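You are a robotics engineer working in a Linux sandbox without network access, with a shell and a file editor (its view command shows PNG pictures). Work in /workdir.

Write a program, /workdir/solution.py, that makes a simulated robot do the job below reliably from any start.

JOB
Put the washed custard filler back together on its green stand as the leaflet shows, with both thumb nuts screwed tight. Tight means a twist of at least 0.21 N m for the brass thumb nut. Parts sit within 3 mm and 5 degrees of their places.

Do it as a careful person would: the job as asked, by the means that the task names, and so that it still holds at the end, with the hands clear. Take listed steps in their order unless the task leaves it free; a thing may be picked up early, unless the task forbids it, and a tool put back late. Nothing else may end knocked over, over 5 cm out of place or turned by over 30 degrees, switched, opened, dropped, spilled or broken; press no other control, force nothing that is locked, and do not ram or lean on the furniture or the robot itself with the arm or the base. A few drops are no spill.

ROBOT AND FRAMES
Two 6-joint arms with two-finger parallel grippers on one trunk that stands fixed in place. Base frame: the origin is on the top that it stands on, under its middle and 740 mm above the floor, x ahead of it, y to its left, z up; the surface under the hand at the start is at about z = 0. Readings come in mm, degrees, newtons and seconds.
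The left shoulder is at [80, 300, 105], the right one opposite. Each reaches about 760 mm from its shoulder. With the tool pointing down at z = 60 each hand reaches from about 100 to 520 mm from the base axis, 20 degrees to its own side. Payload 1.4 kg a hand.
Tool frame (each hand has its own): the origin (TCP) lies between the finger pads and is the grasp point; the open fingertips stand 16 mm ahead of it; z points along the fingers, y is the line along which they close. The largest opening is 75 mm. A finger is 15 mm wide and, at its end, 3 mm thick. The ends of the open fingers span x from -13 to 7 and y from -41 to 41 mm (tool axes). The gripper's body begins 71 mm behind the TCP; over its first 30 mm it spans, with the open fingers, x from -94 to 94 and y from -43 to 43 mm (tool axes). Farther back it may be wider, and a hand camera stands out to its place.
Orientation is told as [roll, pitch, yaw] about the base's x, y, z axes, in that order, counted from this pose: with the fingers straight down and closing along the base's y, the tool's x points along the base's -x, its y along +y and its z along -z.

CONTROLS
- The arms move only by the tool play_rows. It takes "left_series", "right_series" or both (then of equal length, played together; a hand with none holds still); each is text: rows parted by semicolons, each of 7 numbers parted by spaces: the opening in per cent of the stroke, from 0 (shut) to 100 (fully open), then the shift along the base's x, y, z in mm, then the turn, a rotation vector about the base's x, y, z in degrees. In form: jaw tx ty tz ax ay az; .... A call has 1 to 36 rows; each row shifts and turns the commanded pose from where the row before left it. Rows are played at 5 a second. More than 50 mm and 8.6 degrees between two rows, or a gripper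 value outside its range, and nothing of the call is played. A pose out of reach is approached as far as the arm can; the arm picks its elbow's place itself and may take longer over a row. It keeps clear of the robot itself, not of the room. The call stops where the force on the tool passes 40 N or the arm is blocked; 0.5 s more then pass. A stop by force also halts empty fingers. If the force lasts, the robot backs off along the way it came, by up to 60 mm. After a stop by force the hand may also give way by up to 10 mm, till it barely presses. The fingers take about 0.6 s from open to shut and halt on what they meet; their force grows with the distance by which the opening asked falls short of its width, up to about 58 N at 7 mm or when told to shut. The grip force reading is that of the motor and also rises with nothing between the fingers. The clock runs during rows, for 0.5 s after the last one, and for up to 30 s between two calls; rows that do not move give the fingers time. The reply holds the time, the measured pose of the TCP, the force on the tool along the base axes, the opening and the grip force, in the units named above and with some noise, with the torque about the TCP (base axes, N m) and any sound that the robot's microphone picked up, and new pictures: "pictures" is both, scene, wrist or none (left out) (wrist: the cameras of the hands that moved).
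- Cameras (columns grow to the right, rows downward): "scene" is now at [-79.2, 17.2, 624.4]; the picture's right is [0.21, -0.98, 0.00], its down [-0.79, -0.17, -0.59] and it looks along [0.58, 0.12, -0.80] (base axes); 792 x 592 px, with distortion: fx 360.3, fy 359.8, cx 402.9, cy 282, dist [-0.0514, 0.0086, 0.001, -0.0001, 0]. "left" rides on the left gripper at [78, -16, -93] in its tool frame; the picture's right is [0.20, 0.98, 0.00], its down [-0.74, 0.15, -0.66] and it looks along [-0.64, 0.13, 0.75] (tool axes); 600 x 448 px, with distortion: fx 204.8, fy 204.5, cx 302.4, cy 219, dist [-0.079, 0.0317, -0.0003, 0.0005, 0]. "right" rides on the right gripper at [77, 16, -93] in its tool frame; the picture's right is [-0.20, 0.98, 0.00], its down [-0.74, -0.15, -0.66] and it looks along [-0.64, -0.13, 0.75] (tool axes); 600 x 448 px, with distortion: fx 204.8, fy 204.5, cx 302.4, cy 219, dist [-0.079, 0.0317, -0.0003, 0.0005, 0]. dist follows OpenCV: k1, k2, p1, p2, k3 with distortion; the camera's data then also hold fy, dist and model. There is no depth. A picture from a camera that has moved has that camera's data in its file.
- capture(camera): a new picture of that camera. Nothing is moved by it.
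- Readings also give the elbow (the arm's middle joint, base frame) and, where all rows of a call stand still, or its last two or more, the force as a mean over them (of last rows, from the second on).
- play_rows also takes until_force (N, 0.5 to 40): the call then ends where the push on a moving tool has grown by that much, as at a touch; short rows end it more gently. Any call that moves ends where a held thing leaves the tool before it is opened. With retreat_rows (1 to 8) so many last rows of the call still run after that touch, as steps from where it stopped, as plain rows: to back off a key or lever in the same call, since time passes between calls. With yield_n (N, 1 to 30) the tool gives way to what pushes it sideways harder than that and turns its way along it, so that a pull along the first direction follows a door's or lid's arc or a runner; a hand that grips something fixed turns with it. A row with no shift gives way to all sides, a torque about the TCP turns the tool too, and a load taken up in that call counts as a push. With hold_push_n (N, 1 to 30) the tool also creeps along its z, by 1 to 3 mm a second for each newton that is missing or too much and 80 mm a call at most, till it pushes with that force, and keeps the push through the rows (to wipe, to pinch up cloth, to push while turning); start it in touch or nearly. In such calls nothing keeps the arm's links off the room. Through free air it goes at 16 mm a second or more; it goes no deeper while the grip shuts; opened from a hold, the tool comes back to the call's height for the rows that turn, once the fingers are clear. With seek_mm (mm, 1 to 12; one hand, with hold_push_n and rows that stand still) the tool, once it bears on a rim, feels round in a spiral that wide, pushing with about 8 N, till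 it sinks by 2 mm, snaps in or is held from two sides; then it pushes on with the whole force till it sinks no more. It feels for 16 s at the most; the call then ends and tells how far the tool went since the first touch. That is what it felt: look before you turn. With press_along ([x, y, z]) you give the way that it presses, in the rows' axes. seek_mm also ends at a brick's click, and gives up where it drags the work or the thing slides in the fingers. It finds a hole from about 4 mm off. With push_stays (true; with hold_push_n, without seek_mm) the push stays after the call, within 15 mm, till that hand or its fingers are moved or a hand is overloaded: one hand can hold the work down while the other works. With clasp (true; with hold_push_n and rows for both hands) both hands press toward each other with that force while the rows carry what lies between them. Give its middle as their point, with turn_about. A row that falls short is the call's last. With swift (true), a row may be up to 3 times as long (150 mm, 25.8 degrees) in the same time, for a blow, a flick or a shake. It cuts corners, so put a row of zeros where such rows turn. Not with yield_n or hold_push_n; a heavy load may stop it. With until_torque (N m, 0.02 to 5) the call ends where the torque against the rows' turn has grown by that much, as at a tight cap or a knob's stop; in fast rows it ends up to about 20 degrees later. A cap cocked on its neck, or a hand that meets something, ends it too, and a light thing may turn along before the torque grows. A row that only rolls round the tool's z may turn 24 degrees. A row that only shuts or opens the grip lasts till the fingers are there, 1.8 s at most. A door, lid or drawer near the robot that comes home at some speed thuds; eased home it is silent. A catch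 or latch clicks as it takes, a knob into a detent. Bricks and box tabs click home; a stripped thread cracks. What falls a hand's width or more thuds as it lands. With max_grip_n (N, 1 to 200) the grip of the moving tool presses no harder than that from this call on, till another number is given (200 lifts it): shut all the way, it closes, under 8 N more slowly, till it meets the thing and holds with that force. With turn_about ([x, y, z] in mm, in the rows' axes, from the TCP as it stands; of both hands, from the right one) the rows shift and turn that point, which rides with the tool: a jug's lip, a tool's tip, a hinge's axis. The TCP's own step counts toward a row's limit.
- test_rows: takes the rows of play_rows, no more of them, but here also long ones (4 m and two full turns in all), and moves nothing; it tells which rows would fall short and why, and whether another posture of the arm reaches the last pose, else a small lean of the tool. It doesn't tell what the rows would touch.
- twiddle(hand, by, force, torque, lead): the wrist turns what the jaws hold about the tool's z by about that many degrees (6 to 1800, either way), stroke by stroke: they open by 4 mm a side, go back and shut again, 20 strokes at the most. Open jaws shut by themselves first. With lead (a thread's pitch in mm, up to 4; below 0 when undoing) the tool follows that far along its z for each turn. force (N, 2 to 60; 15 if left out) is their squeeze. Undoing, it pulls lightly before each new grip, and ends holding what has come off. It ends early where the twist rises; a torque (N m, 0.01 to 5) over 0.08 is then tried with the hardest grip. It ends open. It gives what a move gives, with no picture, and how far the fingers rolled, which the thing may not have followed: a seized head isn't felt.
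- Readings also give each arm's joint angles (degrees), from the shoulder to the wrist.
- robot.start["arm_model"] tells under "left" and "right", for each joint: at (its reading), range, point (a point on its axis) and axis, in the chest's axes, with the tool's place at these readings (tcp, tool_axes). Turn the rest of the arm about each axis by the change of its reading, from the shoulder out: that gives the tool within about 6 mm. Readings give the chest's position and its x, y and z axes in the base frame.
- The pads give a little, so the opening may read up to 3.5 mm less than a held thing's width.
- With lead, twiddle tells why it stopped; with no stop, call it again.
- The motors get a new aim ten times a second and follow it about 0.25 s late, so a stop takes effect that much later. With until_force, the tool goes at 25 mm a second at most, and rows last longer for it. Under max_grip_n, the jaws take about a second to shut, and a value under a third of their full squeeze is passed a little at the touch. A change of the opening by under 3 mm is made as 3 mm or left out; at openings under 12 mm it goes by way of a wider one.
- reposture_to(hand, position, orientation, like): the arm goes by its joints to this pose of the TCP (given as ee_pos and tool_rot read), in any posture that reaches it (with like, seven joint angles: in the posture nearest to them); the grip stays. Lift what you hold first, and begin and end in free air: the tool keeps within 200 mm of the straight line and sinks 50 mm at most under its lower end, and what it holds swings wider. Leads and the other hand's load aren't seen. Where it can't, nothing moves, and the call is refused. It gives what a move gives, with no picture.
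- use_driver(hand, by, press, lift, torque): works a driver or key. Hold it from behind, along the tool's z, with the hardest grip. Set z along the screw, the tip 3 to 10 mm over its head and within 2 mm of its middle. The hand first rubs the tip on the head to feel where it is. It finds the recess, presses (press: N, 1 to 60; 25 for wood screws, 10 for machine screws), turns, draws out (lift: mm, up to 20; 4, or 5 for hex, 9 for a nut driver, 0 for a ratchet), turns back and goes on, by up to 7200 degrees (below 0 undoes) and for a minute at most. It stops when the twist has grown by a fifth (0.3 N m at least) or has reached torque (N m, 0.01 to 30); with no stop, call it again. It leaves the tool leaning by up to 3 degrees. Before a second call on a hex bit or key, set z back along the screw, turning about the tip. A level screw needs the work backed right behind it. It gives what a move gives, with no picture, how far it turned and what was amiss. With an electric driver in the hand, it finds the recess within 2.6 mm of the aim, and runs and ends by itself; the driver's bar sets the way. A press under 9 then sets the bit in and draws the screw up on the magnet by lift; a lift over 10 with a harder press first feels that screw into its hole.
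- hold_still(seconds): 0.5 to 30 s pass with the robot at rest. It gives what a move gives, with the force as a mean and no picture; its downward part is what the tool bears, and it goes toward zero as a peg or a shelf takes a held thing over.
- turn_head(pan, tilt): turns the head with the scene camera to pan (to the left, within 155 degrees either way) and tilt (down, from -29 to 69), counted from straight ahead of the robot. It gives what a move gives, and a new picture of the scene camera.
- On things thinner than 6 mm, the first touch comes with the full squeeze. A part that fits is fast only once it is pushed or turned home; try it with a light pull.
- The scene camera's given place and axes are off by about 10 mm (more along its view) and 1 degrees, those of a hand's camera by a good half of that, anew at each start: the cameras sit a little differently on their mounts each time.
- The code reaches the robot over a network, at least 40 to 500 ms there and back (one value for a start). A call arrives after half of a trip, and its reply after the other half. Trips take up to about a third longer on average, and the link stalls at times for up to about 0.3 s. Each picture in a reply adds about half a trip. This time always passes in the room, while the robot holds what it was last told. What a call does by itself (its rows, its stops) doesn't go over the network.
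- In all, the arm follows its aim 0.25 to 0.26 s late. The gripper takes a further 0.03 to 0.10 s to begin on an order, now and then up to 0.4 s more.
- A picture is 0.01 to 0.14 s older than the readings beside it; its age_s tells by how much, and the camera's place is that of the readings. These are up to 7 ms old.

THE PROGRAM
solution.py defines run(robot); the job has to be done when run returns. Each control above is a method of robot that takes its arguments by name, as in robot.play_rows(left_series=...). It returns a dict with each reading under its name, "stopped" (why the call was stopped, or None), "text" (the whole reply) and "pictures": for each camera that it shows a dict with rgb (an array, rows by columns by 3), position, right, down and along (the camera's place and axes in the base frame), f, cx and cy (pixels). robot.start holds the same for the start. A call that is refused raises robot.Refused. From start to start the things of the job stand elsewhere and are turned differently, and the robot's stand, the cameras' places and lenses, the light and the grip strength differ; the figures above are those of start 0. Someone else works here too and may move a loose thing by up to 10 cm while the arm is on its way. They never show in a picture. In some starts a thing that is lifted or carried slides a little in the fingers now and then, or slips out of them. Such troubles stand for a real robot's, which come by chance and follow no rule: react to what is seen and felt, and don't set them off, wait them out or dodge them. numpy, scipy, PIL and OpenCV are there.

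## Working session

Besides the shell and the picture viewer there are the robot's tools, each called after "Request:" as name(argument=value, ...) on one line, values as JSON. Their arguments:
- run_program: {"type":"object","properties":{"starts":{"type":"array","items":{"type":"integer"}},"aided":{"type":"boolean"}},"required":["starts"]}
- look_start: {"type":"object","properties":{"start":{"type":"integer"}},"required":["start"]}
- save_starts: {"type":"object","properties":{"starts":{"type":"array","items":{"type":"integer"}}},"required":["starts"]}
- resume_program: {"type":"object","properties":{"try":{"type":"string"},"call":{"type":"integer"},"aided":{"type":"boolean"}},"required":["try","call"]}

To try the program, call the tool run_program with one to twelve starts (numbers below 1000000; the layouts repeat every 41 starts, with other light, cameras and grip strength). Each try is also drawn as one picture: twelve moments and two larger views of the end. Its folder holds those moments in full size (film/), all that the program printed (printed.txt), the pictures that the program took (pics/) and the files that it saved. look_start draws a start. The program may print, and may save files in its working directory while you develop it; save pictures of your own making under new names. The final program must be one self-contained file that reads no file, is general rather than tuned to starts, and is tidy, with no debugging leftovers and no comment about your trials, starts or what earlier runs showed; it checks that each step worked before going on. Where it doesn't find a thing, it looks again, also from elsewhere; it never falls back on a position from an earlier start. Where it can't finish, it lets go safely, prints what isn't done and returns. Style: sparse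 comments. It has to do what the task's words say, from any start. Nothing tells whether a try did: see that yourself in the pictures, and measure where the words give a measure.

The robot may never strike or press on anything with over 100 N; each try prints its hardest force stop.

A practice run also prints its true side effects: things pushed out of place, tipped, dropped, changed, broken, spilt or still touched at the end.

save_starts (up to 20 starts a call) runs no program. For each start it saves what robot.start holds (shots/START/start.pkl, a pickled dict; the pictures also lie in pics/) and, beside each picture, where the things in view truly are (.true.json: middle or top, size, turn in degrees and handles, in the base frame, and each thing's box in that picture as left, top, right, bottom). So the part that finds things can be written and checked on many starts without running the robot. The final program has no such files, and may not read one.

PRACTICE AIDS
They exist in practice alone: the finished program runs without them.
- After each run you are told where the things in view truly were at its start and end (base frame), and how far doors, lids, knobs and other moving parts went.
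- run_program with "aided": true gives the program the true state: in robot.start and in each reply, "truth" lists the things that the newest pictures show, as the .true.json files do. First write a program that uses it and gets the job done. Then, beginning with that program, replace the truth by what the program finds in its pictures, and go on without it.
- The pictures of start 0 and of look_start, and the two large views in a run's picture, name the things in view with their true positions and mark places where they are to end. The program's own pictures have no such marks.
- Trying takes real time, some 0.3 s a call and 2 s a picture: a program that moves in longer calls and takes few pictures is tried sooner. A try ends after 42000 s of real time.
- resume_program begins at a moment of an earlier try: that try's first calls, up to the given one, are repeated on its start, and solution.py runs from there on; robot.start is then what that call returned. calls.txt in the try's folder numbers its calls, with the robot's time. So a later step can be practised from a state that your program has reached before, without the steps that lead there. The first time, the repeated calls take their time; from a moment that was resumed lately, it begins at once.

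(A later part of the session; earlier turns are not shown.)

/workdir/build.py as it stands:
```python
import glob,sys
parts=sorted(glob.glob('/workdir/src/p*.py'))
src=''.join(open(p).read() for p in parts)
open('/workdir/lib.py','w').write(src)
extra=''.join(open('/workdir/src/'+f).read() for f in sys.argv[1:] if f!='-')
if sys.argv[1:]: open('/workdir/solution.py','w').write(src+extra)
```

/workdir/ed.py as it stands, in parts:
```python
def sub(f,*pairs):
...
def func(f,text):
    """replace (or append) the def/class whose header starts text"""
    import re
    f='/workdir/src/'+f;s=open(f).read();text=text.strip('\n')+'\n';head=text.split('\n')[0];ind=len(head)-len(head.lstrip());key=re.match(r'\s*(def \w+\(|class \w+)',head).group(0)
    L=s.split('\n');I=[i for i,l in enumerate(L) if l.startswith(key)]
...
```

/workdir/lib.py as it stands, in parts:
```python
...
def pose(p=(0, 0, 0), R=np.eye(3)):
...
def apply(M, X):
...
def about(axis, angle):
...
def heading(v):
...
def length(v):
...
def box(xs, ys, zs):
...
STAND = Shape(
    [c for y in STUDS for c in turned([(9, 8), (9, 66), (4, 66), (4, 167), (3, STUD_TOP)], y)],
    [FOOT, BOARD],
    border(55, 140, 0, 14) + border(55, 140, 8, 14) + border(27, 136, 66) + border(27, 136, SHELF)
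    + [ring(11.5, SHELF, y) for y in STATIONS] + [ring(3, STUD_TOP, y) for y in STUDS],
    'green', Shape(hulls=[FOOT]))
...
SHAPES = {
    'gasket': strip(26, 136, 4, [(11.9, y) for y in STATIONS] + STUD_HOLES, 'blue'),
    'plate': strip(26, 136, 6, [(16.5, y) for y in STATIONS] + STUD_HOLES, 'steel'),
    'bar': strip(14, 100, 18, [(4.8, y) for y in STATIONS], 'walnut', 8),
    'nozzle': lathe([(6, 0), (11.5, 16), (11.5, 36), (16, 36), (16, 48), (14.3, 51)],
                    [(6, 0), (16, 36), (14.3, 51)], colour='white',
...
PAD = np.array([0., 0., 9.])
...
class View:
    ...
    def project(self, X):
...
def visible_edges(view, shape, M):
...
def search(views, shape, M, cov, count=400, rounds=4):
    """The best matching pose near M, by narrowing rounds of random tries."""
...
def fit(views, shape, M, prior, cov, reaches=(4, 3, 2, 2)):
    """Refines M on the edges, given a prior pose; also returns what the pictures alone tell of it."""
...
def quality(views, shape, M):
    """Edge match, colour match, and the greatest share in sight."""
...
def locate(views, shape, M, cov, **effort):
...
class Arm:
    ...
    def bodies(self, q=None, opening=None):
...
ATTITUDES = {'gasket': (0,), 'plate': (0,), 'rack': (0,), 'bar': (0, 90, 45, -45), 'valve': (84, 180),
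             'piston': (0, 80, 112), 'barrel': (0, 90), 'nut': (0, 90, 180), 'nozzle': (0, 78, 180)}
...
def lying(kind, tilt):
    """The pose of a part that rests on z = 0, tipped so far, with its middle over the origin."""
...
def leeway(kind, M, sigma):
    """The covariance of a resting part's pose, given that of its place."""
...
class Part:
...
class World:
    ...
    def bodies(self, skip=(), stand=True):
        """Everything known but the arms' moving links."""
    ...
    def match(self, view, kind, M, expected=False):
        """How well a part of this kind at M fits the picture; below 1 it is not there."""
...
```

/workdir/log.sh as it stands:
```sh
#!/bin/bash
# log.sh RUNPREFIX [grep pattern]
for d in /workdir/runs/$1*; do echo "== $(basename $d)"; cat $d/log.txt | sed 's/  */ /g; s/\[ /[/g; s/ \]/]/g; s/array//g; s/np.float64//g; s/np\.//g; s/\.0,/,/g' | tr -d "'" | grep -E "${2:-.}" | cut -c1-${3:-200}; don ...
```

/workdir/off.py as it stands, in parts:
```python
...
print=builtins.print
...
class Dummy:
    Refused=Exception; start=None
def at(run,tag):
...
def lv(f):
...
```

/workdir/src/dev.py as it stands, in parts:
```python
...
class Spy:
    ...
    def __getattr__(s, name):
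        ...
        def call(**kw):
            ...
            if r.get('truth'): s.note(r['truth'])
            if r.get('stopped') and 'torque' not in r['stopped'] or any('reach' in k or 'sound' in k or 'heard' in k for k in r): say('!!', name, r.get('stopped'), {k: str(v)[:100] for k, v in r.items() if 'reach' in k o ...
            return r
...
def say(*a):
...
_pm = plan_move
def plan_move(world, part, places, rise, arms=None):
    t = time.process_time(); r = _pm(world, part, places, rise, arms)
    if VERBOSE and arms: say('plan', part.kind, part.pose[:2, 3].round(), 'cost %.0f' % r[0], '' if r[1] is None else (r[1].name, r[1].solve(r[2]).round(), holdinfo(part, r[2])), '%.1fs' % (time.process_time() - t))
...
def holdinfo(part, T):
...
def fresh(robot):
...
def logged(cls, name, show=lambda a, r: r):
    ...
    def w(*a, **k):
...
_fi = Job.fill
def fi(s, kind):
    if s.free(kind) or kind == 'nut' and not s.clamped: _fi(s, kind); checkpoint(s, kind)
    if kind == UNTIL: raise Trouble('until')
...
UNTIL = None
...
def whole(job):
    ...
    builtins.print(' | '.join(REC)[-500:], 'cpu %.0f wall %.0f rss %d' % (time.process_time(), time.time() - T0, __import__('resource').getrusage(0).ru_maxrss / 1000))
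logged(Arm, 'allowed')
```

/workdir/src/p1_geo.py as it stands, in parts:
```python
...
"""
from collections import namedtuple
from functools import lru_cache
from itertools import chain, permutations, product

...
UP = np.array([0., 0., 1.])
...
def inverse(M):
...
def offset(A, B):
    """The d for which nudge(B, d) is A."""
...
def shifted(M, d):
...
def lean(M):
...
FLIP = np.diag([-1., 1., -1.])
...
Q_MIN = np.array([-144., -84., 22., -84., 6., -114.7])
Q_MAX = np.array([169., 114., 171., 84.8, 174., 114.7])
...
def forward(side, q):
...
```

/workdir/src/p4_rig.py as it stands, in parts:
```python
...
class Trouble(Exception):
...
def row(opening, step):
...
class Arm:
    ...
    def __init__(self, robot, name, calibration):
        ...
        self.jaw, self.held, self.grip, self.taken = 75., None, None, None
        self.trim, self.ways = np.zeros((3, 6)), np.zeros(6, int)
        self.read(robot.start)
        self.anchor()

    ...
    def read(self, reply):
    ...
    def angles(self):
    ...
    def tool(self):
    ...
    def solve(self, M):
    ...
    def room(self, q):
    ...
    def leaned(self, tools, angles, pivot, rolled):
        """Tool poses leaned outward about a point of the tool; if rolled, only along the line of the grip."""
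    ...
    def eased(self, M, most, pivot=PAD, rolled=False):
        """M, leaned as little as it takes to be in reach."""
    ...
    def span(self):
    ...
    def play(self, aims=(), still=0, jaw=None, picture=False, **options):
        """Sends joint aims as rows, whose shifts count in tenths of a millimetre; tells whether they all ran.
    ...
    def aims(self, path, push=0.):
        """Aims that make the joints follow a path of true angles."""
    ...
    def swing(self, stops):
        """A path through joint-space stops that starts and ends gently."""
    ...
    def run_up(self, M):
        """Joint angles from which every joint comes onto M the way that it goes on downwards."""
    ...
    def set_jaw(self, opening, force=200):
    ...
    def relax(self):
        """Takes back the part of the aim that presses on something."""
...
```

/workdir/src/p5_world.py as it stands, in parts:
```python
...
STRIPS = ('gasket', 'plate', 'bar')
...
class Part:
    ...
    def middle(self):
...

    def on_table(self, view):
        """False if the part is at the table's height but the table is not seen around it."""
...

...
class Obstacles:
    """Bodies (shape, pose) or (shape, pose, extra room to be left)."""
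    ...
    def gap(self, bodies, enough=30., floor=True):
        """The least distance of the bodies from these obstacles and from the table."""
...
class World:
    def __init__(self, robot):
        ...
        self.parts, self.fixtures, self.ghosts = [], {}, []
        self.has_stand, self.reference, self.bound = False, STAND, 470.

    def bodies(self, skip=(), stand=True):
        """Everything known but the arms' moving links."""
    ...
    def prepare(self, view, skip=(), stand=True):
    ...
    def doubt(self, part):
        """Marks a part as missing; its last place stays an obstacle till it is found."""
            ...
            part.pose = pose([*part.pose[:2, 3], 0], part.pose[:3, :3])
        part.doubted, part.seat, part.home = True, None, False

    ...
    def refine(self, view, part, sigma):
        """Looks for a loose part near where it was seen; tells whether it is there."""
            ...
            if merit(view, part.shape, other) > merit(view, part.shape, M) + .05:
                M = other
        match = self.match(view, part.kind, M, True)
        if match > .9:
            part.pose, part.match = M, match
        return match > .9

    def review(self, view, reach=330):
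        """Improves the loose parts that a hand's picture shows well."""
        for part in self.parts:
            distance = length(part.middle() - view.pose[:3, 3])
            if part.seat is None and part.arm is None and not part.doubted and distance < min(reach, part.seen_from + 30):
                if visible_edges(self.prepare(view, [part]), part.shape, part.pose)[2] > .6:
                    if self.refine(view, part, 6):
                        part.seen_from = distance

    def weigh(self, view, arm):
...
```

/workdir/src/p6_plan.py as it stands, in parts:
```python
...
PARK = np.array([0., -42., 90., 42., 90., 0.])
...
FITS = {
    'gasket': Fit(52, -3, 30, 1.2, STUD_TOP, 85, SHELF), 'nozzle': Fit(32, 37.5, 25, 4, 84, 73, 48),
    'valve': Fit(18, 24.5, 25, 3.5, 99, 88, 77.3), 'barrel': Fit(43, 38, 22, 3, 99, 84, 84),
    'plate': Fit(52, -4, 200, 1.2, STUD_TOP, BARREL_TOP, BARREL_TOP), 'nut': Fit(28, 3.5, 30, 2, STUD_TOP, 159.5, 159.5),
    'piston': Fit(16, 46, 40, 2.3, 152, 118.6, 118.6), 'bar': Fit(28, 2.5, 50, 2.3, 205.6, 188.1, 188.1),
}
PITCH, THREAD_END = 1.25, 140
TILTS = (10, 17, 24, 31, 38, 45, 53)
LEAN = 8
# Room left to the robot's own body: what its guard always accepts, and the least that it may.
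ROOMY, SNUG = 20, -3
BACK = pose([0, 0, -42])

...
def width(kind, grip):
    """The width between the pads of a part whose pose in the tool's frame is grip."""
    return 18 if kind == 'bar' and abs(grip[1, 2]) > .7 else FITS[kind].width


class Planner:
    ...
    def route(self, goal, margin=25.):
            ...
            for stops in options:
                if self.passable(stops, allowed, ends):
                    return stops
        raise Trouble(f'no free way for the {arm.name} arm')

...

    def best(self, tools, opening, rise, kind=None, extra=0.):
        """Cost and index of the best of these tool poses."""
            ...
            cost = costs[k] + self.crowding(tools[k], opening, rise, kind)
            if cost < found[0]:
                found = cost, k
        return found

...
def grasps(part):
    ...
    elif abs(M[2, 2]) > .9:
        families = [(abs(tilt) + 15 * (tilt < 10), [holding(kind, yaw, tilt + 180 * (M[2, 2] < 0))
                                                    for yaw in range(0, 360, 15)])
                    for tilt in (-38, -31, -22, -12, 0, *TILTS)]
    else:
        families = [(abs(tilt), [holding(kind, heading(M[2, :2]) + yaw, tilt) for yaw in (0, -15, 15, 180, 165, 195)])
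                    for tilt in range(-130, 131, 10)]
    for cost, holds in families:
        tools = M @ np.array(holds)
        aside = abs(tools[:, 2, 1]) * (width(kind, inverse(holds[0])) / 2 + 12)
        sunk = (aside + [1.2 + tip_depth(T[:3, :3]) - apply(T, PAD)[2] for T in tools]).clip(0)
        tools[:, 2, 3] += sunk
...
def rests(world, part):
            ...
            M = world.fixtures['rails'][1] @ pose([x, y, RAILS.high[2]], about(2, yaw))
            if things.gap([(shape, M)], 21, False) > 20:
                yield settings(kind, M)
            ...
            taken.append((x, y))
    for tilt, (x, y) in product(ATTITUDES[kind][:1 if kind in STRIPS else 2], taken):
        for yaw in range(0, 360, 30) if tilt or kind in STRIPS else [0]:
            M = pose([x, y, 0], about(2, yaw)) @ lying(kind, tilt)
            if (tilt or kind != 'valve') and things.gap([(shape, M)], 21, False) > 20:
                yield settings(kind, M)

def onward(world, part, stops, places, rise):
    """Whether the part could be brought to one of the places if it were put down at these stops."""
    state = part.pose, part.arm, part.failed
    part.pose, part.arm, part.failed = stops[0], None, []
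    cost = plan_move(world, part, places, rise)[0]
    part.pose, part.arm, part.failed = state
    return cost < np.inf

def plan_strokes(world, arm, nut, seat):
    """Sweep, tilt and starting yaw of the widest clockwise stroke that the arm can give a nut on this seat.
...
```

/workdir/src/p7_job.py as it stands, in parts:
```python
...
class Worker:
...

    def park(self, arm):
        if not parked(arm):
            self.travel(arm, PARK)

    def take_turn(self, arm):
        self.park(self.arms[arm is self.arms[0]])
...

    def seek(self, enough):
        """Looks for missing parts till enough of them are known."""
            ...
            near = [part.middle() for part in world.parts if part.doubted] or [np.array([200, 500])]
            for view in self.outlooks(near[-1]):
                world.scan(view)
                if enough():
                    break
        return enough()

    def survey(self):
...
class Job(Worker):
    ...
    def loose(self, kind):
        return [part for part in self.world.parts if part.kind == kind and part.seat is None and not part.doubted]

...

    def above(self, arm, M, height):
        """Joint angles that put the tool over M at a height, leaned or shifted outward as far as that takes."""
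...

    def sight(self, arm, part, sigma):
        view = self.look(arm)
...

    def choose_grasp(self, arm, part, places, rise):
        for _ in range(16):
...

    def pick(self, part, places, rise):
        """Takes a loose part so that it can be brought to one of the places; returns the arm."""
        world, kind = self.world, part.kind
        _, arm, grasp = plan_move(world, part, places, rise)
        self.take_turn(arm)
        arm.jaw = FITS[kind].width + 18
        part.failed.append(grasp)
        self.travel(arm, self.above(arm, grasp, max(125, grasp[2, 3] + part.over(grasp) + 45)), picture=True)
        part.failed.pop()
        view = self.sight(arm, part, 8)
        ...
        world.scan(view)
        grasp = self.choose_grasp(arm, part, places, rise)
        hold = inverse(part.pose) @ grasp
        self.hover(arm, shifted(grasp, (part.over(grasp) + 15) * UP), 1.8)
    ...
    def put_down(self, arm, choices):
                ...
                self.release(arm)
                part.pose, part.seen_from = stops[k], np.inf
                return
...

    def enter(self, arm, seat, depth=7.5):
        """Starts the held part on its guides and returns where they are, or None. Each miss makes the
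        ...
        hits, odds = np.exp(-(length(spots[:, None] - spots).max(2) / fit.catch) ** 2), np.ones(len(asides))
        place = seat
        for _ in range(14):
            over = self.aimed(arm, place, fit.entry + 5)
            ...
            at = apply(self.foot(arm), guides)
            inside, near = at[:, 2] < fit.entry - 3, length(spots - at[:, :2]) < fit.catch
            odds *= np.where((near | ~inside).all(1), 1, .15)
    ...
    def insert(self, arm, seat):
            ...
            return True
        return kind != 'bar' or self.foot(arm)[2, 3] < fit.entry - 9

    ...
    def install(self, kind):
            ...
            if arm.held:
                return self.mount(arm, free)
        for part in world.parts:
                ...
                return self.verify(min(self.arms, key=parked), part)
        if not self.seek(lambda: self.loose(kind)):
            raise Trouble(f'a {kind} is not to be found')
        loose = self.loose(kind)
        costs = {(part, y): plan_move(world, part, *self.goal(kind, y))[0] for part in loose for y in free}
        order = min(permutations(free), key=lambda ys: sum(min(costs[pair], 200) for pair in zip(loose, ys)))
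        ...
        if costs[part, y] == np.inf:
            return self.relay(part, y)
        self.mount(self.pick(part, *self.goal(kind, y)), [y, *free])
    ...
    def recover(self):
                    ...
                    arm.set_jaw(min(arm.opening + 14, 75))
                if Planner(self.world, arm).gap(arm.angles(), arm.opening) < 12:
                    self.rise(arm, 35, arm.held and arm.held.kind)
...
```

View /tmp/m.png

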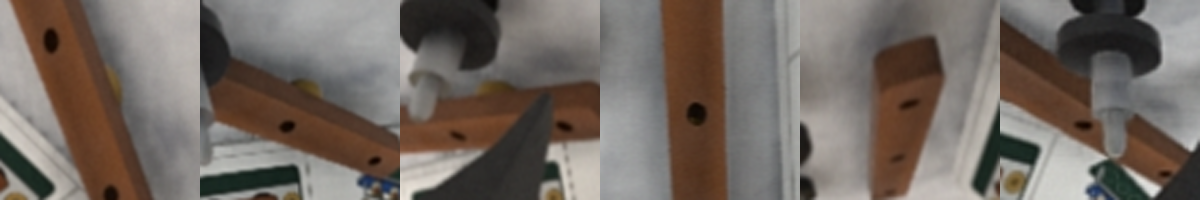

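```bash
cd /workdir
cat > nutatt.py <<'E'
from off import *
ims=[]
for f in sorted(glob.glob('/workdir/runs/055_start9/v/*_nut.pkl'))+sorted(glob.glob('/workdir/runs/055_start[12]*/v/*[0-9]_nut.pkl'))[::3]:
    if 'held' in f or 'seat' in f: continue
    v=lv(f);M=v.d['M'];sh=SHAPES['nut'];out=[];row_=[]
    for tilt in (0,180):
        S=pose([*apply(M,sh.centre)[:2],0])@lying('nut',tilt);N=locate([v],sh,S,leeway('nut',S,4),count=300)
        out.append((np.array(quality([v],sh,N)[:2]).round(2),round(float(apply(N,sh.corners)[:,2].min()),1)))
    d=length(v.pose[:3,3]-M[:3,3]);print(f[18:],round(d),*out)
    if len(ims)<8:
        u=v.project(apply(M,sh.centre)[None])[0];r=int(25*205/d);ims.append(cv2.resize(cv2.getRectSubPix(np.uint8(v.d['raw'][...,2::-1]),(2*r,2*r),tuple(map(float,u))),(150,150),interpolation=cv2.INTER_CUBIC)[::-1,::-1])
cv2.imwrite('/tmp/m.png',np.hstack(ims))
E
./py nutatt.py | sed 's/array//g'
```

```text
start9/v/073_nut.pkl 220 (([0.93, 0.65]), -1.0) (([0.79, 0.68]), 0.3)
start9/v/075_nut.pkl 159 (([0.93, 0.54]), -0.6) (([0.8 , 0.63]), 1.6)
start9/v/078_nut.pkl 224 (([0.94, 0.75]), -0.4) (([0.78, 0.77]), 0.8)
start9/v/079_nut.pkl 162 (([0.11, 0.  ]), -0.5) (([0.17, 0.  ]), -0.6)
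start9/v/081_nut.pkl 226 (([0.92, 0.77]), -0.2) (([0.79, 0.81]), 0.8)
start9/v/082_nut.pkl 162 (([0.88, 0.64]), 0.1) (([0.72, 0.64]), 2.2)
start9/v/084_nut.pkl 229 (([0.88, 0.62]), -0.8) (([0.92, 0.58]), -0.1)
start9/v/085_nut.pkl 161 (([0.69, 0.66]), -2.0) (([0.87, 0.6 ]), 0.1)
start1/v/079_nut.pkl 238 (([0.89, 0.74]), -0.3) (([0.78, 0.72]), 0.6)
start1/v/084_nut.pkl 150 (([0.94, 0.73]), -0.6) (([0.8 , 0.78]), 1.7)
start10/v/082_nut.pkl 214 (([0.96, 0.69]), -0.9) (([0.84, 0.71]), 0.8)
start10/v/085_nut.pkl 255 (([0.93, 0.45]), -0.2) (([0.76, 0.46]), 0.8)
start10/v/088_nut.pkl 227 (([0.91, 0.67]), -0.7) (([0.81, 0.7 ]), 0.4)
start11/v/072_nut.pkl 224 (([0.94, 0.76]), 0.7) (([0.82, 0.76]), 1.3)
start11/v/078_nut.pkl 150 (([0.92, 0.67]), 0.5) (([0.75, 0.72]), 2.0)
start14/v/072_nut.pkl 201 (([0.96, 0.7 ]), -1.4) (([0.83, 0.73]), 0.6)
start14/v/079_nut.pkl 143 (([0.86, 0.66]), -1.2) (([0.68, 0.66]), 1.2)
start2/v/082_nut.pkl 212 (([0.94, 0.7 ]), -0.2) (([0.83, 0.78]), 1.5)
start23/v/086_nut.pkl 163 (([0.83, 0.59]), -0.2) (([0.64, 0.52]), 0.3)
start24/v/090_nut.pkl 226 (([0.95, 0.68]), -0.8) (([0.82, 0.76]), 0.6)
start24/v/095_nut.pkl 152 (([0.79, 0.52]), 0.7) (([0.6 , 0.49]), 2.7)
start27/v/088_nut.pkl 206 (([0.92, 0.31]), -0.2) (([0.7 , 0.23]), 1.5)
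```

```bash
cd /workdir && cat > /tmp/l.py <<'E'
import glob,re,collections,numpy as np
Z=collections.defaultdict(list);N=collections.defaultdict(list)
for f in glob.glob('/workdir/runs/05[45]*/log.txt'):
    for l in open(f):
        c=re.match(r'\[(\d+)',l)
        m=re.search(r"pick \('(\w+)",l)
        if m: c0=int(c.group(1))
        m=re.search(r"enter \('(\w+)",l)
        if m: k=m.group(1);N[k].append(int(c.group(1))-c0)
        m=re.search(r"lower \[(.*)\]",l)
        if m: Z[k].append(float(m.group(1).split()[2]))
for k in N: print(k,len(N[k]),np.percentile(Z[k] or [0],[0,10,50,90,97,100]).round(1),'calls',np.percentile(N[k],[0,50,90,100]))
E
python /tmp/l.py; ./log.sh 05[45] '>>' 100 | sed 's/^\[[^]]*\]//' | sort | uniq -c | sort -rn | grep '>>' | head -30
```

```text
gasket 21 [ 81.9  83.4  85.2  87.1 112.5 149.5] calls [4. 6. 9. 9.]
nozzle 61 [68.2 70.1 72.5 73.5 74.2 74.4] calls [ 3.  3.  4. 40.]
valve 57 [82.6 85.5 87.4 88.8 89.2 89.5] calls [3. 3. 4. 4.]
barrel 55 [83.3 83.8 84.3 85.1 85.4 86.6] calls [3. 3. 4. 5.]
plate 17 [146.3 146.4 146.8 147.1 147.2 147.2] calls [ 5.   6.   7.8 12. ]
nut 31 [159.1 159.5 160.3 160.7 160.8 160.9] calls [3. 3. 4. 7.]
piston 39 [0. 0. 0. 0. 0. 0.] calls [ 3.  4.  7. 10.]
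bar 13 [0. 0. 0. 0. 0. 0.] calls [ 5.   5.  17.8 26. ]
     47  >> the left hand has nowhere to look from
     46  >> no room over the place
     23  >> a nut is not to be found
     18  >> the right arm was stopped: it fell short
     11  >> The filler is together and both nuts are tight.
      9  >> the nut cannot be taken as planned
      9  >> the left arm was stopped: it fell short
      8  >> Giving up: too many tries have failed
      7  >> the barrel is not where it was
      7  >> no way to bring the barrel
      6  >> the bar does not go in
      5  >> the nozzle is not where it was
      4  >> a barrel is not to be found
      3  >> the barrel is not in the fingers
      3  >> the bar is not in the fingers
      3  >> a piston is not to be found
      2  >> the right hand has met something
      2  >> the barrel cannot be taken as planned
      2  >> the bar is not in its place
      2  >> no way to bring the nozzle
      2  >> Not done: 1 x nut not in place, 3 x piston not in place, 1 x bar not in place, n
      2  >> Not done: 1 x nozzle not in place, 3 x valve not in place, 3 x barrel not in place,
      1  >> the piston is not where it was
      1  >> the piston is not in the fingers
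      1  >> the piston is not in its place
      1  >> the nut is not where it was
      1  >> the nut is not in the fingers
      1  >> the nut is not in its place
      1  >> the nozzle has shifted
      1  >> the left hand has met something
```

```bash
cd /workdir && cat > /tmp/e.py <<'E'
from ed import *
sub('p1_geo.py','from collections import','import re\nfrom collections import','import chain, permutations','import chain, islice, permutations')
func('p4_rig.py','''
    def allowed(self, path, opening, first=0):
        """Whether the robot's guard would let the joints follow a path, from that step of it on."""
        stops = [self.sent, *(forward(self.side, aim) for aim in self.aims(path).clip(Q_MIN, Q_MAX))]
        series = ';'.join(row(opening, offset(b, a)) for a, b in zip(stops, stops[1:]))
        short = re.search(r'fall short: row ([\\d, ]+)', self.robot.test_rows(**{self.name + '_series': series})['text'])
        return not short or int(short[1].split(',')[-1]) <= first
''')
sub('p4_rig.py',"np.zeros((3, 6)), np.zeros(6, int)\n","np.zeros((3, 6)), np.zeros(6, int)\n        self.verdicts = {}\n")
sub('p5_world.py','''                M = other
        match =''','''                M = other
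        if part.kind in ('nut', 'nozzle') and abs(M[2, 2]) > .9 and length(M[:3, 3] - view.pose[:3, 3]) < 260:
            other = M @ pose(2 * part.shape.centre, FLIP)
            other[2, 3] += max(-1 - apply(other, part.shape.corners)[:, 2].min(), 0)
            other = locate([view], part.shape, other, leeway(part.kind, other, 4), count=200)
            if quality([view], part.shape, other)[0] > quality([view], part.shape, M)[0] + .02:
                M = other
        match =''',
'''    def review(self, view, reach=330):
        """Improves the loose parts that a hand's picture shows well."""
        for part in self.parts:
            distance = length(part.middle() - view.pose[:3, 3])
            if part.seat is None and part.arm is None and not part.doubted and distance < min(reach, part.seen_from + 30):
                if visible_edges(self.prepare(view, [part]), part.shape, part.pose)[2] > .6:
                    if self.refine(view, part, 6):
                        part.seen_from = distance
''','''    def review(self, view):
        """Improves the loose parts that a hand's picture shows well, and misses those that are plainly gone."""
        for part in self.parts:
            distance = length(part.middle() - view.pose[:3, 3])
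            if part.loose() and distance < min(330, max(part.seen_from + 30, 260)):
                if visible_edges(self.prepare(view, [part]), part.shape, part.pose)[2] > .6:
                    if self.refine(view, part, 6):
                        part.seen_from = distance
                    elif distance < 260 and part.kind != 'rack' and not self.refine(view, part, 14):
                        self.doubt(part)
''',
'''    def on_table(self''','''    def loose(self):
        return self.seat is None and self.arm is None and not self.doubted

    def on_table(self''',
"part.doubted, part.seat, part.home = True, None, False","part.doubted, part.seat, part.home, self.unsettled = True, None, False, True",
"False, STAND, 470.\n","False, STAND, 470.\n        self.unsettled = False\n")
sub('p6_plan.py','''                if self.passable(stops, allowed, ends):
                    return stops''','''                if self.passable(stops, allowed, ends) and (self.guard == ROOMY or arm.allowed(
                        np.vstack([np.linspace(a, b, 11)[1:] for a, b in zip(stops, stops[1:])]), arm.span())):
                    return stops''',
'''    def best(self, tools''','''    def admitted(self, M, opening):
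        """Whether the robot's guard lets the hand down onto M and up again."""
        arm = self.arm
        if self.guard == ROOMY:
            return True
        key = (*M.round(1).ravel(), *map(parked, self.world.arms))
        if key not in arm.verdicts:
            way = [q for z in (40, 20, 0) for q in arm.run_up(arm.eased(shifted(M, z * UP), 2 * LEAN))]
            path = np.array([*np.linspace(arm.angles(), way[0], 6)[1:], *way, *way[::-1]])
            arm.verdicts[key] = np.isfinite(path).all() and arm.allowed(path, opening, 5)
        return arm.verdicts[key]

    def best(self, tools''',
'''            if cost < found[0]:
                found = cost, k''','''            if cost < found[0] and self.admitted(tools[k], opening):
                found = cost, k''',
"PITCH, THREAD_END =","Plan = namedtuple('Plan', 'cost arm grasp opening')\nPITCH, THREAD_END =")
func('p6_plan.py','''
def plan_move(world, part, places, rise, arms=None, skip=()):
    """The best way to take the part so that it can be brought to one of the places."""
    kind, found = part.kind, Plan(np.inf, None, None, None)
    for (guard, spare), arm in product(((ROOMY, 18), (SNUG, 12)), arms or world.arms):
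        taker, setter = (Planner(world, arm, [part, *skip], PARK, room) for room in (guard, ROOMY))
        options = []
        for cost, tools in grasps(part):
            cost += 80 * (guard == SNUG)
            if cost < found.cost:
                bound = cost + taker.strain(tools, 40, kind).min()
                if bound < found.cost:
                    ends = places @ inverse(part.pose) @ tools[0]
                    options.append((bound + setter.strain(ends, rise, kind).min(), cost, tools))
        for bound, cost, tools in sorted(options, key=lambda option: option[0]):
            if bound >= found.cost - 2:
                break
            opening = width(kind, inverse(tools[0]) @ part.pose) + spare
            pick, k = taker.best(tools, opening, 40, kind)
            if k is not None:
                cost += pick + setter.setting(kind, inverse(tools[k]) @ part.pose, places, rise)[0]
                if cost < found.cost:
                    found = Plan(cost, arm, tools[k], opening)
    return found
''')
sub('p6_plan.py','cost = plan_move(world, part, places, rise)[0]\n    part.pose','cost = plan_move(world, part, places, rise).cost\n    part.pose',
'def plan_strokes(','''def hindrance(world, part, places, rise):
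    """The loose part without which this one could be brought to one of the places, if there is one."""
    near = Obstacles([(part.shape, part.pose)])
    gaps = {other: near.gap([(other.shape, other.pose)], 90, False) for other in world.parts
            if other.loose() and other.kind in FITS and other is not part}
    for other in sorted(gaps, key=gaps.get)[:3]:
        if gaps[other] < 90 and plan_move(world, part, places, rise, skip=[other]).arm and movable(world, other):
            return other
    return None


def movable(world, part):
    return any(Planner(world, arm, [part], PARK, SNUG).best(tools, FITS[part.kind].width + 12, 40, part.kind)[0] < np.inf
               for arm in world.arms for _, tools in grasps(part))


def plan_strokes(''')
s=open('/workdir/src/p7_job.py').read()
a=s.index('    def choose_grasp');b=s.index('    def pick(');s=s[:a]+s[b:]
a=s.index('    def above(');b=s.index('    def sight(')
s=s[:a]+'''    def overlook(self, arm, part, M):
        """Takes the hand high over its grasp M, leaned or shifted outward as far as that takes, or else to
        some other place from which it sees the part."""
        planner, outward = Planner(self.world, arm), arm.outward(M[:3, 3])
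        height = max(125 - M[2, 3], part.over(M) + 45)
        for out, more, higher in product((0, 25, 50), range(0, 50, 5), (0, 25, 60, -25)):
            over = shifted(M, (height + higher) * UP + out * outward)
            q = arm.solve(arm.leaned(over[None], more, PAD, False)[0])
            if arm.room(q) > 0 and planner.gap(q, arm.jaw) > 8:
                return self.travel(arm, q, picture=True)
        q = planner.vantage(apply(part.pose, part.shape.corners), (), 15, (140, 260))
        self.travel(arm, q, 15, picture=True)

'''+s[b:]
open('/workdir/src/p7_job.py','w').write(s)
sub('p7_job.py','''        _, arm, grasp = plan_move(world, part, places, rise)
        self.take_turn(arm)
        arm.jaw = FITS[kind].width + 18
        part.failed.append(grasp)
        self.travel(arm, self.above(arm, grasp, max(125, grasp[2, 3] + part.over(grasp) + 45)), picture=True)
''','''        _, arm, grasp, arm.jaw = plan_move(world, part, places, rise)
        self.take_turn(arm)
        part.failed.append(grasp)
        self.overlook(arm, part, grasp)
''','''        grasp = self.choose_grasp(arm, part, places, rise)
''','''        plan = plan_move(world, part, places, rise, [arm])
        if not plan.arm:
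            raise Trouble(f'the {kind} cannot be taken as planned')
        grasp, arm.jaw = plan.grasp, plan.opening
        part.failed.append(grasp)
''',
"part.kind == kind and part.seat is None and not part.doubted]","part.kind == kind and part.loose()]",
'''    def park(self, arm):''','''    def back_off(self, arm):
        """Gets clear of the robot's body, whose guard lets the hand go only some ways."""
        roomy, snug = (Planner(self.world, arm, guard=guard) for guard in (ROOMY, SNUG))
        least = min(snug.gap(arm.angles(), arm.span()), 4) - 1
        ways = [arm.solve(arm.eased(shifted(arm.tool(), d), LEAN)) for d in box((-25, 0, 25), (-25, 0, 25), (10, 40))]
        for q in sorted((q for q in ways if arm.room(q) > 0), key=lambda q: -roomy.gap(q, arm.span(), 60)):
            if snug.gap(q, arm.span()) > least and arm.allowed([q], arm.span()):
                return arm.play(arm.aims([q]), 1)

    def park(self, arm):''',
'def seek(self, enough):','def seek(self, enough, most=None):','for view in self.outlooks(near[-1]):\n','for view in islice(self.outlooks(near[-1]), most):\n',
'''                    break
        return enough()''','''                    break
        world.unsettled = False
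        return enough()''',
'def enter(self, arm, seat, depth=7.5):','def enter(self, arm, seat):',
"        place = seat\n        for _ in range(14)","        place, depth = seat, 7.5 if kind in (*STRIPS, 'nut') else 10\n        for _ in range(14)",
"at[:, 2] < fit.entry - 3,","at[:, 2] < fit.entry - depth + 4.5,",
"return kind != 'bar' or self.foot(arm)[2, 3] < fit.entry - 9","return self.foot(arm)[2, 3] < max(fit.entry - 9, fit.release + 4.5)",
'''        if not self.seek(lambda: self.loose(kind)):
            raise Trouble(f'a {kind} is not to be found')
''','''        if world.unsettled:
            self.seek(lambda: not any(part.doubted for part in world.parts), 7)
        if not self.seek(lambda: self.loose(kind)):
            return self.uncover(kind)
''','*self.goal(kind, y))[0] for part','*self.goal(kind, y)).cost for part','return self.relay(part, y)','return self.make_way(part, *self.goal(kind, y))',
'''            if not parked(arm):
                arm.relax()
''','''            if not parked(arm):
                guarded = 'would meet' in arm.reply.get('text', '')
                arm.relax()
''','''                if Planner(self.world, arm).gap(arm.angles(), arm.opening) < 12:''','''                if guarded:
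                    self.back_off(arm)
                if Planner(self.world, arm).gap(arm.angles(), arm.opening) < 12:''')
func('p7_job.py','''
    def relay(self, part, suits):
        """Moves a part to the first free place that suits; tells whether there was one."""
        for stops in rests(self.world, part):
            if plan_move(self.world, part, stops, 40).arm and suits(stops):
                self.put_down(self.pick(part, stops, 40), chain([stops], rests(self.world, part)))
                return True
        return False

    def clear_away(self, part, other):
        near = Obstacles([(other.shape, other.pose)])
        return self.relay(part, lambda stops: near.gap([(part.shape, stops[0])], 71, False) > 70)

    def make_way(self, part, places, rise):
        """Moves what hinders a part, or moves the part to where it can be taken in a way that suits its place."""
        world = self.world
        free = movable(world, part)
        other = hindrance(world, part, places if free else part.pose[None], rise) or not free and hindrance(world, part, places, rise)
        if other and self.clear_away(other, part):
            return
        if not (free and self.relay(part, lambda stops: onward(world, part, stops, places, rise))):
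            part.failed = []
            world.doubt(part)
            raise Trouble(f'no way to bring the {part.kind}')

    def uncover(self, kind):
        """Moves a strip that may lie on a missing part."""
        for part in chain(*map(self.loose, STRIPS[::-1])):
            if part.origin is None and self.clear_away(part, part):
                return
        raise Trouble(f'a {kind} is not to be found')
''')
sub('dev.py','''def plan_move(world, part, places, rise, arms=None):
    t = time.process_time(); r = _pm(world, part, places, rise, arms)''','''def plan_move(world, part, places, rise, arms=None, skip=()):
    t = time.process_time(); r = _pm(world, part, places, rise, arms, skip)''',"logged(Arm, 'allowed')","""logged(Worker, 'back_off'); logged(World, 'doubt', lambda a, r: (a[1].kind, a[1].middle().round().tolist(), sys._getframe(2).f_code.co_name))
logged(Job, 'relay', lambda a, r: (a[1].kind, r, a[1].middle().round().tolist(), round(lean(a[1].pose))))
# practice drops: DROPS = {kind: share of the way to the stand}
DROPS = {}
_ar = Job.arrive
def ar(s, arm, seat):
    kind = arm.held.kind
    if kind in DROPS:
        share = DROPS.pop(kind); q = arm.solve(s.aimed(arm, seat, max(FITS[kind].entry + 14, 124)))
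        try: path = arm.swing(Planner(s.world, arm).route(q))
        except Trouble: return _ar(s, arm, seat)
        path = path[:max(int(share * len(path)), 1)]; s.move(arm, path); say('DROP', kind, apply(arm.tool() @ arm.grip, arm.held.shape.centre).round())
        arm.set_jaw(FITS[kind].width + 14); raise Lost('dropped')
    return _ar(s, arm, seat)
Job.arrive = ar
def practice(job, chance=.7):
    g = np.random.default_rng(int(job.robot.start['pictures']['scene']['rgb'].sum()) + SEED)
    for kind in STEPS:
        if g.random() < chance * (.5 if kind in ('gasket', 'plate') else 1): DROPS[kind] = g.uniform(.1, .85)
    job.clamped = True
SEED = 0""")
E
./py /tmp/e.py; cat > src/x3.py <<'E'

def run(robot):
    global VERBOSE, UNTIL, CAP, SEED
    VERBOSE = False; UNTIL = None; CAP = 4200; SEED = 0
    job = fresh(robot); practice(job); whole(job)
E
grep -n "text" src/dev.py | head; python - <<'E'
import pickle
d=pickle.load(open('/workdir/shots/0/start.pkl','rb'));print(d['text'][:200])
E
```

```text
time_s: 0.0
left_ee_pos: [397.2, 294.3, 107.3]
left_tool_rot: [-0.7, 0.7, 0.2]
left_ft_force: [-0.1, -0.5, -0.1]
left_moment: [0.01, 0.01, -0.02]
left_opening: 75.0
left_grasp_force: 0.1
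left_joint an
```

```bash
cd /workdir && cat > /tmp/e.py <<'E'
from ed import *
func('p6_plan.py','''
def hindrance(world, part, places, rise):
    """The loose part that is most in this one's way, if there is one."""
    near = Obstacles([(part.shape, part.pose)])
    gaps = {other: near.gap([(other.shape, other.pose)], 70, False) for other in world.parts
            if other.loose() and other.kind in FITS and other is not part}
    return min((other for other in gaps if gaps[other] < 70 and movable(world, other)), default=None,
               key=lambda other: (not plan_move(world, part, places, rise, skip=[other]).arm, gaps[other]))
''')
func('p7_job.py','''
    def make_way(self, part, places, rise):
        """Moves a part to where it can be taken in a way that suits its place, or else moves what hinders it."""
        world = self.world
        if movable(world, part) and self.relay(part, lambda stops: onward(world, part, stops, places, rise)):
            return
        other = hindrance(world, part, places, rise)
        part.failed = []
        if not (other and self.clear_away(other, part)):
            world.doubt(part)
            raise Trouble(f'no way to bring the {part.kind}')
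''')
sub('p7_job.py','_, arm, grasp, arm.jaw = plan_move(world, part, places, rise)','_, arm, grasp, arm.jaw = self.plan(part, places, rise)',
'''        plan = plan_move(world, part, places, rise, [arm])
        if not plan.arm:
            raise Trouble(f'the {kind} cannot be taken as planned')
        grasp, arm.jaw = plan.grasp, plan.opening
''','''        _, _, grasp, arm.jaw = self.plan(part, places, rise, [arm])
''','    def pick(self','''    def plan(self, part, places, rise, arms=None):
        plan = plan_move(self.world, part, places, rise, arms)
        if not plan.arm:
            raise Trouble(f'the {part.kind} cannot be taken as planned')
        return plan

    def pick(self''')
sub('dev.py','''            if r.get('stopped') and''','''            if name == 'test_rows': return r
            if r.get('stopped') and''')
E
./py /tmp/e.py; sed -i 's/    Refused=Exception$/    Refused=Exception\n    def test_rows(s,**k): return dict(text="")/' sim.py; sed -i 's/Refused=Exception; start=None/Refused=Exception; start=None\n    def test_rows(s,**k): return dict(text="")/' off.py
cat > t6.py <<'E'
from sim import *
g=np.random.default_rng(int(sys.argv[1]))
for s in map(int,sys.argv[1:]):
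    job=world(s);w=job.world
    for kind in ('nut','nozzle','valve','piston','barrel'):
        for tilt in ATTITUDES[kind]:
            if not tilt: continue
            L=[]
            for k in range(3):
                while 1:
                    M=pose([*g.uniform((150,-200),(550,400)),0],about(2,g.uniform(0,360)))@lying(kind,tilt)
                    if Obstacles(w.bodies()).gap([(SHAPES[kind],M)],5,False)>1: break
                p=Part(kind,M);w.parts.append(p);t=time.time();goal=job.goal(kind,STEPS[kind][k%2]);r='D'
                if not plan_move(w,p,*goal).arm:
                    r='stuck'
                    if movable(w,p):
                        r='none'
                        for n,stops in enumerate(rests(w,p)):
                            if plan_move(w,p,stops,40).arm and onward(w,p,stops,*goal): r='R%d/%d'%(n,lean(stops[0]));break
                L.append('%s %.0fs'%(r,time.time()-t));w.parts.remove(p)
            print(s,kind,tilt,L,flush=True)
E
(timeout 550 ./py t6.py 3 > /tmp/a.txt 2>&1 & timeout 550 ./py t6.py 7 > /tmp/b.txt 2>&1; wait); cat /tmp/a.txt /tmp/b.txt
```

```text
3 nut 90 ['D 0s', 'D 0s', 'D 0s']
3 nut 180 ['none 20s', 'none 26s', 'none 34s']
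3 nozzle 78 ['D 0s', 'D 0s', 'D 0s']
3 nozzle 180 ['none 27s', 'none 29s', 'none 24s']
3 valve 84 ['stuck 0s', 'D 0s', 'D 0s']
3 valve 180 ['none 23s', 'none 21s', 'none 20s']
3 piston 80 ['D 0s', 'D 0s', 'D 0s']
3 piston 112 ['D 0s', 'R8/80 1s', 'D 0s']
3 barrel 90 ['D 0s', 'stuck 0s', 'D 0s']
7 nut 90 ['D 0s', 'D 0s', 'D 0s']
7 nut 180 ['none 47s', 'none 45s', 'none 37s']
7 nozzle 78 ['D 0s', 'D 0s', 'D 0s']
7 nozzle 180 ['none 32s', 'none 26s', 'none 23s']
7 valve 84 ['stuck 0s', 'stuck 0s', 'D 0s']
7 valve 180 ['stuck 0s', 'stuck 0s', 'none 30s']
7 piston 80 ['stuck 0s', 'D 0s', 'D 0s']
7 piston 112 ['D 0s', 'R8/80 1s', 'D 0s']
7 barrel 90 ['D 0s', 'R8/90 1s', 'D 0s']
```

```bash
cd /workdir && cat > /tmp/d.py <<'E'
from why import *
job=world(3);w=job.world
for kind in ('nut','nozzle'):
    p=Part(kind,pose());sp=next(rests(w,p))[0];p.pose=pose(sp[:3,3])@lying(kind,180);w.parts.append(p);goal=job.goal(kind,STEPS[kind][0])
    print(kind,sp[:3,3],[(c,len(t),apply(t[0],PAD)[2].round(1)) for c,t in grasps(p)])
    for n,stops in enumerate(rests(w,p)):
        if 7<n<14:
            a=plan_move(w,p,stops,40);print(n,lean(stops[0]),a.cost,a.arm and holdinfo(p,a.grasp),onward(w,p,stops,*goal))
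    w.parts.remove(p)
E
./py /tmp/d.py
```

```text
nut [250.   0.   0.] [(53, 24, np.float64(10.0)), (46, 24, np.float64(9.9)), (37, 24, np.float64(9.5)), (27, 24, np.float64(8.8)), (15, 24, np.float64(7.7)), (10, 24, np.float64(8.6)), (17, 24, np.float64(9.2)), (24, 24, np.float64(9.6)), (31, 24, np.float64(9.9)), (38, 24, np.float64(10.0)), (45, 24, np.float64(10.0)), (53, 24, np.float64(9.9))]
8 90.0 inf None True
9 90.0 inf None True
10 90.0 inf None True
11 90.0 inf None True
12 90.0 inf None True
13 90.0 inf None True
nozzle [250.   0.   0.] [(53, 24, np.float64(10.0)), (46, 24, np.float64(9.9)), (37, 24, np.float64(9.5)), (27, 24, np.float64(8.8)), (15, 24, np.float64(7.7)), (10, 24, np.float64(8.6)), (17, 24, np.float64(9.2)), (24, 24, np.float64(9.6)), (31, 24, np.float64(9.9)), (38, 24, np.float64(10.0)), (45, 24, np.float64(10.0)), (53, 24, np.float64(9.9))]
8 78.0 inf None True
9 78.0 inf None True
10 78.0 inf None True
11 78.0 inf None True
12 78.0 inf None True
13 78.0 inf None True
```

```bash
cd /workdir && cat > /tmp/e.py <<'E'
from ed import *
sub('p6_plan.py','product(ATTITUDES[kind][:1 if kind in STRIPS else 2], taken)','product(SET_DOWN.get(kind, [0]), taken)',
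"if (tilt or kind != 'valve') and things.gap","if things.gap",
"LEAN = 8\n","""LEAN = 8
# How far parts may be tipped when they are put down. One that stood on its head sinks the rest of the way.
SET_DOWN = {'nozzle': (78, 0, 112), 'valve': (84, 112), 'barrel': (0, 90), 'nut': (0, 90, 104), 'piston': (0, 80)}
""",'def onward(','''def settled(kind, M):
    """Where a part comes to rest when it is put down at M."""
    tilt = min(ATTITUDES[kind], key=lambda attitude: abs(attitude - lean(M)))
    if lean(M) < 100 or abs(tilt - lean(M)) < 8:
        return M
    return pose([*apply(M, SHAPES[kind].centre)[:2], 0], about(2, heading(M[:3, 2]))) @ lying(kind, tilt)


def onward(''','= stops[0], None, []','= settled(part.kind, stops[0]), None, []')
sub('p7_job.py','= stops[k], np.inf','= settled(part.kind, stops[k]), np.inf')
E
./py /tmp/e.py; python - <<'E'
s=open('/workdir/t6.py').read()
s=s.replace('from sim','from why').replace("""                    r='stuck'
""","""                    r='stuck'
                    if not movable(w,p):
                        G=[]
                        for arm in job.arms:
                            pl=Planner(w,arm,[p],PARK);pl.skip=[p]
                            G+=[names(pl,arm,arm.solve(T),FITS[kind].width+12) for c,tools in grasps(p) for T in tools[::3] if arm.room(arm.solve(T))>2]
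                        o=hindrance(w,p,*goal);g_=max(G or [(0,'','')]);r='stuck %s %.0f %s %s %s'%(p.middle()[:2].round(),*g_,o and o.kind)
""");open('/workdir/t6.py','w').write(s)
E
(timeout 550 ./py t6.py 3 > /tmp/a.txt 2>&1 & timeout 550 ./py t6.py 7 > /tmp/b.txt 2>&1; wait); cat /tmp/a.txt /tmp/b.txt | grep -v "'D 0s', 'D 0s', 'D 0s'"
```

```text
3 nut 180 ['none 44s', 'R104/104 27s', 'R104/104 35s']
3 nozzle 180 ['R107/112 25s', 'R104/112 27s', 'R104/112 23s']
3 valve 84 ['stuck [310. 168.] -3 fingers SHAPES["rack"] nut 1s', 'D 0s', 'D 0s']
3 valve 180 ['none 15s', 'none 18s', 'none 16s']
3 piston 112 ['D 0s', 'R8/80 1s', 'D 0s']
3 barrel 90 ['D 0s', 'stuck [501. 210.] -6 fingers SHAPES["nozzle"] nozzle 1s', 'D 0s']
7 nut 180 ['R104/104 47s', 'R104/104 45s', 'none 69s']
7 nozzle 180 ['R104/112 29s', 'R104/112 26s', 'none 50s']
7 valve 84 ['stuck [152. 252.] -3 fingers SHAPES["piston"] piston 1s', 'stuck [205.  51.] 1 fingers SHAPES["gasket"] gasket 1s', 'D 0s']
7 valve 180 ['stuck [382.  56.] 3 fingers SHAPES["plate"] plate 1s', 'stuck [283.  39.] -0 fingers SHAPES["gasket"] gasket 1s', 'none 25s']
7 piston 80 ['stuck [401. 181.] -4 fingers SHAPES["piston"] piston 1s', 'D 0s', 'D 0s']
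7 piston 112 ['D 0s', 'R8/80 1s', 'D 0s']
7 barrel 90 ['D 0s', 'R8/90 1s', 'D 0s']
```

```bash
cd /workdir && cat > /tmp/e.py <<'E'
from ed import *
sub('p6_plan.py','''        families = [(abs(tilt) + 15 * (tilt < 10), [holding(kind, yaw, tilt + 180 * (M[2, 2] < 0))
                                                    for yaw in range(0, 360, 15)])
''','''        end = pose() if M[2, 2] > 0 else pose((part.shape.high[2] + FITS[kind].reach - 1.5) * UP, FLIP)
        families = [(abs(tilt) + 15 * (tilt < 10), [end @ holding(kind, yaw, tilt) for yaw in range(0, 360, 15)])
''','''                    for tilt in range(-130, 131, 10)]
''','''                    for tilt in range(-130, 131, 10)]
        for yaw, tilt in product((-90, 90) * (kind != 'piston'), (-22, 0, 17, 38)):
            R = facing(heading(M[:3, 2]) + yaw, tilt)
            families.append((60 + abs(tilt), [inverse(M) @ pose(part.middle() - R @ PAD, R)]))
''',"return 18 if kind == 'bar' and abs(grip[1, 2]) > .7 else","return SHAPES[kind].high[2] if abs(grip[1, 2]) > .7 else",
"{'nozzle': (78, 0, 112), 'valve': (84, 112), 'barrel': (0, 90), 'nut': (0, 90, 104), 'piston': (0, 80)}",
"{'nozzle': (78, 0, 112, 180), 'valve': (84, 112, 180), 'barrel': (0, 90), 'nut': (0, 90, 104, 180),\n            'piston': (0, 80, 112)}",
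'''        for yaw in range(0, 360, 30) if tilt or kind in STRIPS else [0]:
            M = pose([x, y, 0], about(2, yaw)) @ lying(kind, tilt)
            if things''','''        for yaw in range(0, 360, 30) if tilt % 180 or kind in STRIPS else [0]:
            M = pose([x, y, 0], about(2, yaw)) @ lying(kind, tilt)
            if (part.arm or kind in STRIPS or abs(tilt - lean(part.pose)) < 85) and things''',
"opening = width(kind, inverse(tools[0]) @ part.pose) + spare","opening = min(width(kind, inverse(tools[0]) @ part.pose) + spare, 75)")
func('p6_plan.py','''
def movable(world, part):
    planners = [Planner(world, arm, [part], PARK, SNUG) for arm in world.arms]
    return any(planner.best(tools, width(part.kind, inverse(tools[0]) @ part.pose) + 12, 40, part.kind)[0] < np.inf
               for planner in planners for _, tools in grasps(part))
''')
func('p7_job.py','''
    def make_way(self, part, places, rise):
        """Moves a part to where it can be taken in a way that suits its place, or else into the open, or
        else moves what hinders it."""
        world = self.world
        if movable(world, part):
            if self.relay(part, lambda stops: onward(world, part, stops, places, rise)) or self.clear_away(part, part):
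                return
        other = hindrance(world, part, places, rise)
        part.failed = []
        if not (other and self.clear_away(other, part)):
            world.doubt(part)
            raise Trouble(f'no way to bring the {part.kind}')
''')
E
./py /tmp/e.py; python - <<'E'
s=open('/workdir/t6.py').read()
s=s.replace("""                L.append(""","""                        else: r='open' if any(plan_move(w,p,st,40).arm for st in rests(w,p)) else 'NONE'
                L.append(""");open('/workdir/t6.py','w').write(s)
E
(timeout 550 ./py t6.py 3 > /tmp/a.txt 2>&1 & timeout 550 ./py t6.py 7 > /tmp/b.txt 2>&1; wait); cat /tmp/a.txt /tmp/b.txt | grep -v "'D 0s', 'D 0s', 'D 0s'"
```

```text
3 nut 180 ['open 48s', 'R0/104 1s', 'R0/104 1s']
3 nozzle 180 ['R3/112 2s', 'R0/112 1s', 'R0/112 1s']
3 valve 84 ['stuck [310. 168.] -2 palm STAND nut 1s', 'D 0s', 'D 0s']
3 valve 180 ['R0/112 1s', 'R0/112 1s', 'R3/112 2s']
3 piston 112 ['D 0s', 'R0/80 0s', 'D 0s']
3 barrel 90 ['D 0s', 'R4/90 1s', 'D 0s']
7 nut 180 ['R0/104 1s', 'R0/104 1s', 'open 75s']
7 nozzle 180 ['R0/112 1s', 'R0/112 1s', 'open 59s']
7 valve 84 ['stuck [152. 252.] -1 fingers SHAPES["piston"] piston 1s', 'R0/84 1s', 'D 0s']
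7 valve 180 ['stuck [382.  56.] 3 fingers SHAPES["plate"] plate 2s', 'stuck [283.  39.] -0 fingers SHAPES["gasket"] gasket 3s', 'R0/112 1s']
7 piston 80 ['stuck [401. 181.] -4 fingers SHAPES["piston"] piston 1s', 'D 0s', 'D 0s']
7 piston 112 ['D 0s', 'R0/80 0s', 'D 0s']
7 barrel 90 ['D 0s', 'R0/90 0s', 'D 0s']
```

```bash
cd /workdir && cat > /tmp/e.py <<'E'
from ed import *
sub('p7_job.py','return self.mount(arm, free)','return self.mount(arm, free) if arm.held.kind == kind else self.set_aside(arm)')
sub('dev.py',"def fi(s, kind):\n","ONLY = None\ndef fi(s, kind):\n    if ONLY and kind not in ONLY: return\n","SEED = 0","SEED = 0\nSTART = int((re.findall(r'start(\\d+)', os.getcwd()) or [0])[0])")
E
./py /tmp/e.py; cat > src/x3.py <<'E'

def run(robot):
    global VERBOSE, UNTIL, CAP, SEED, ONLY
    VERBOSE = False; UNTIL = None; CAP = 1500; SEED = 0
    job = fresh(robot); job.clamped = True
    ONLY = ['nut']
    if START not in (10, 13, 36): DROPS['nut'] = .3 + START % 5 / 10
    whole(job)
E
python build.py dev.py x3.py && python -c "import ast;ast.parse(open('solution.py').read())" && echo ok
```

```text
ok
```

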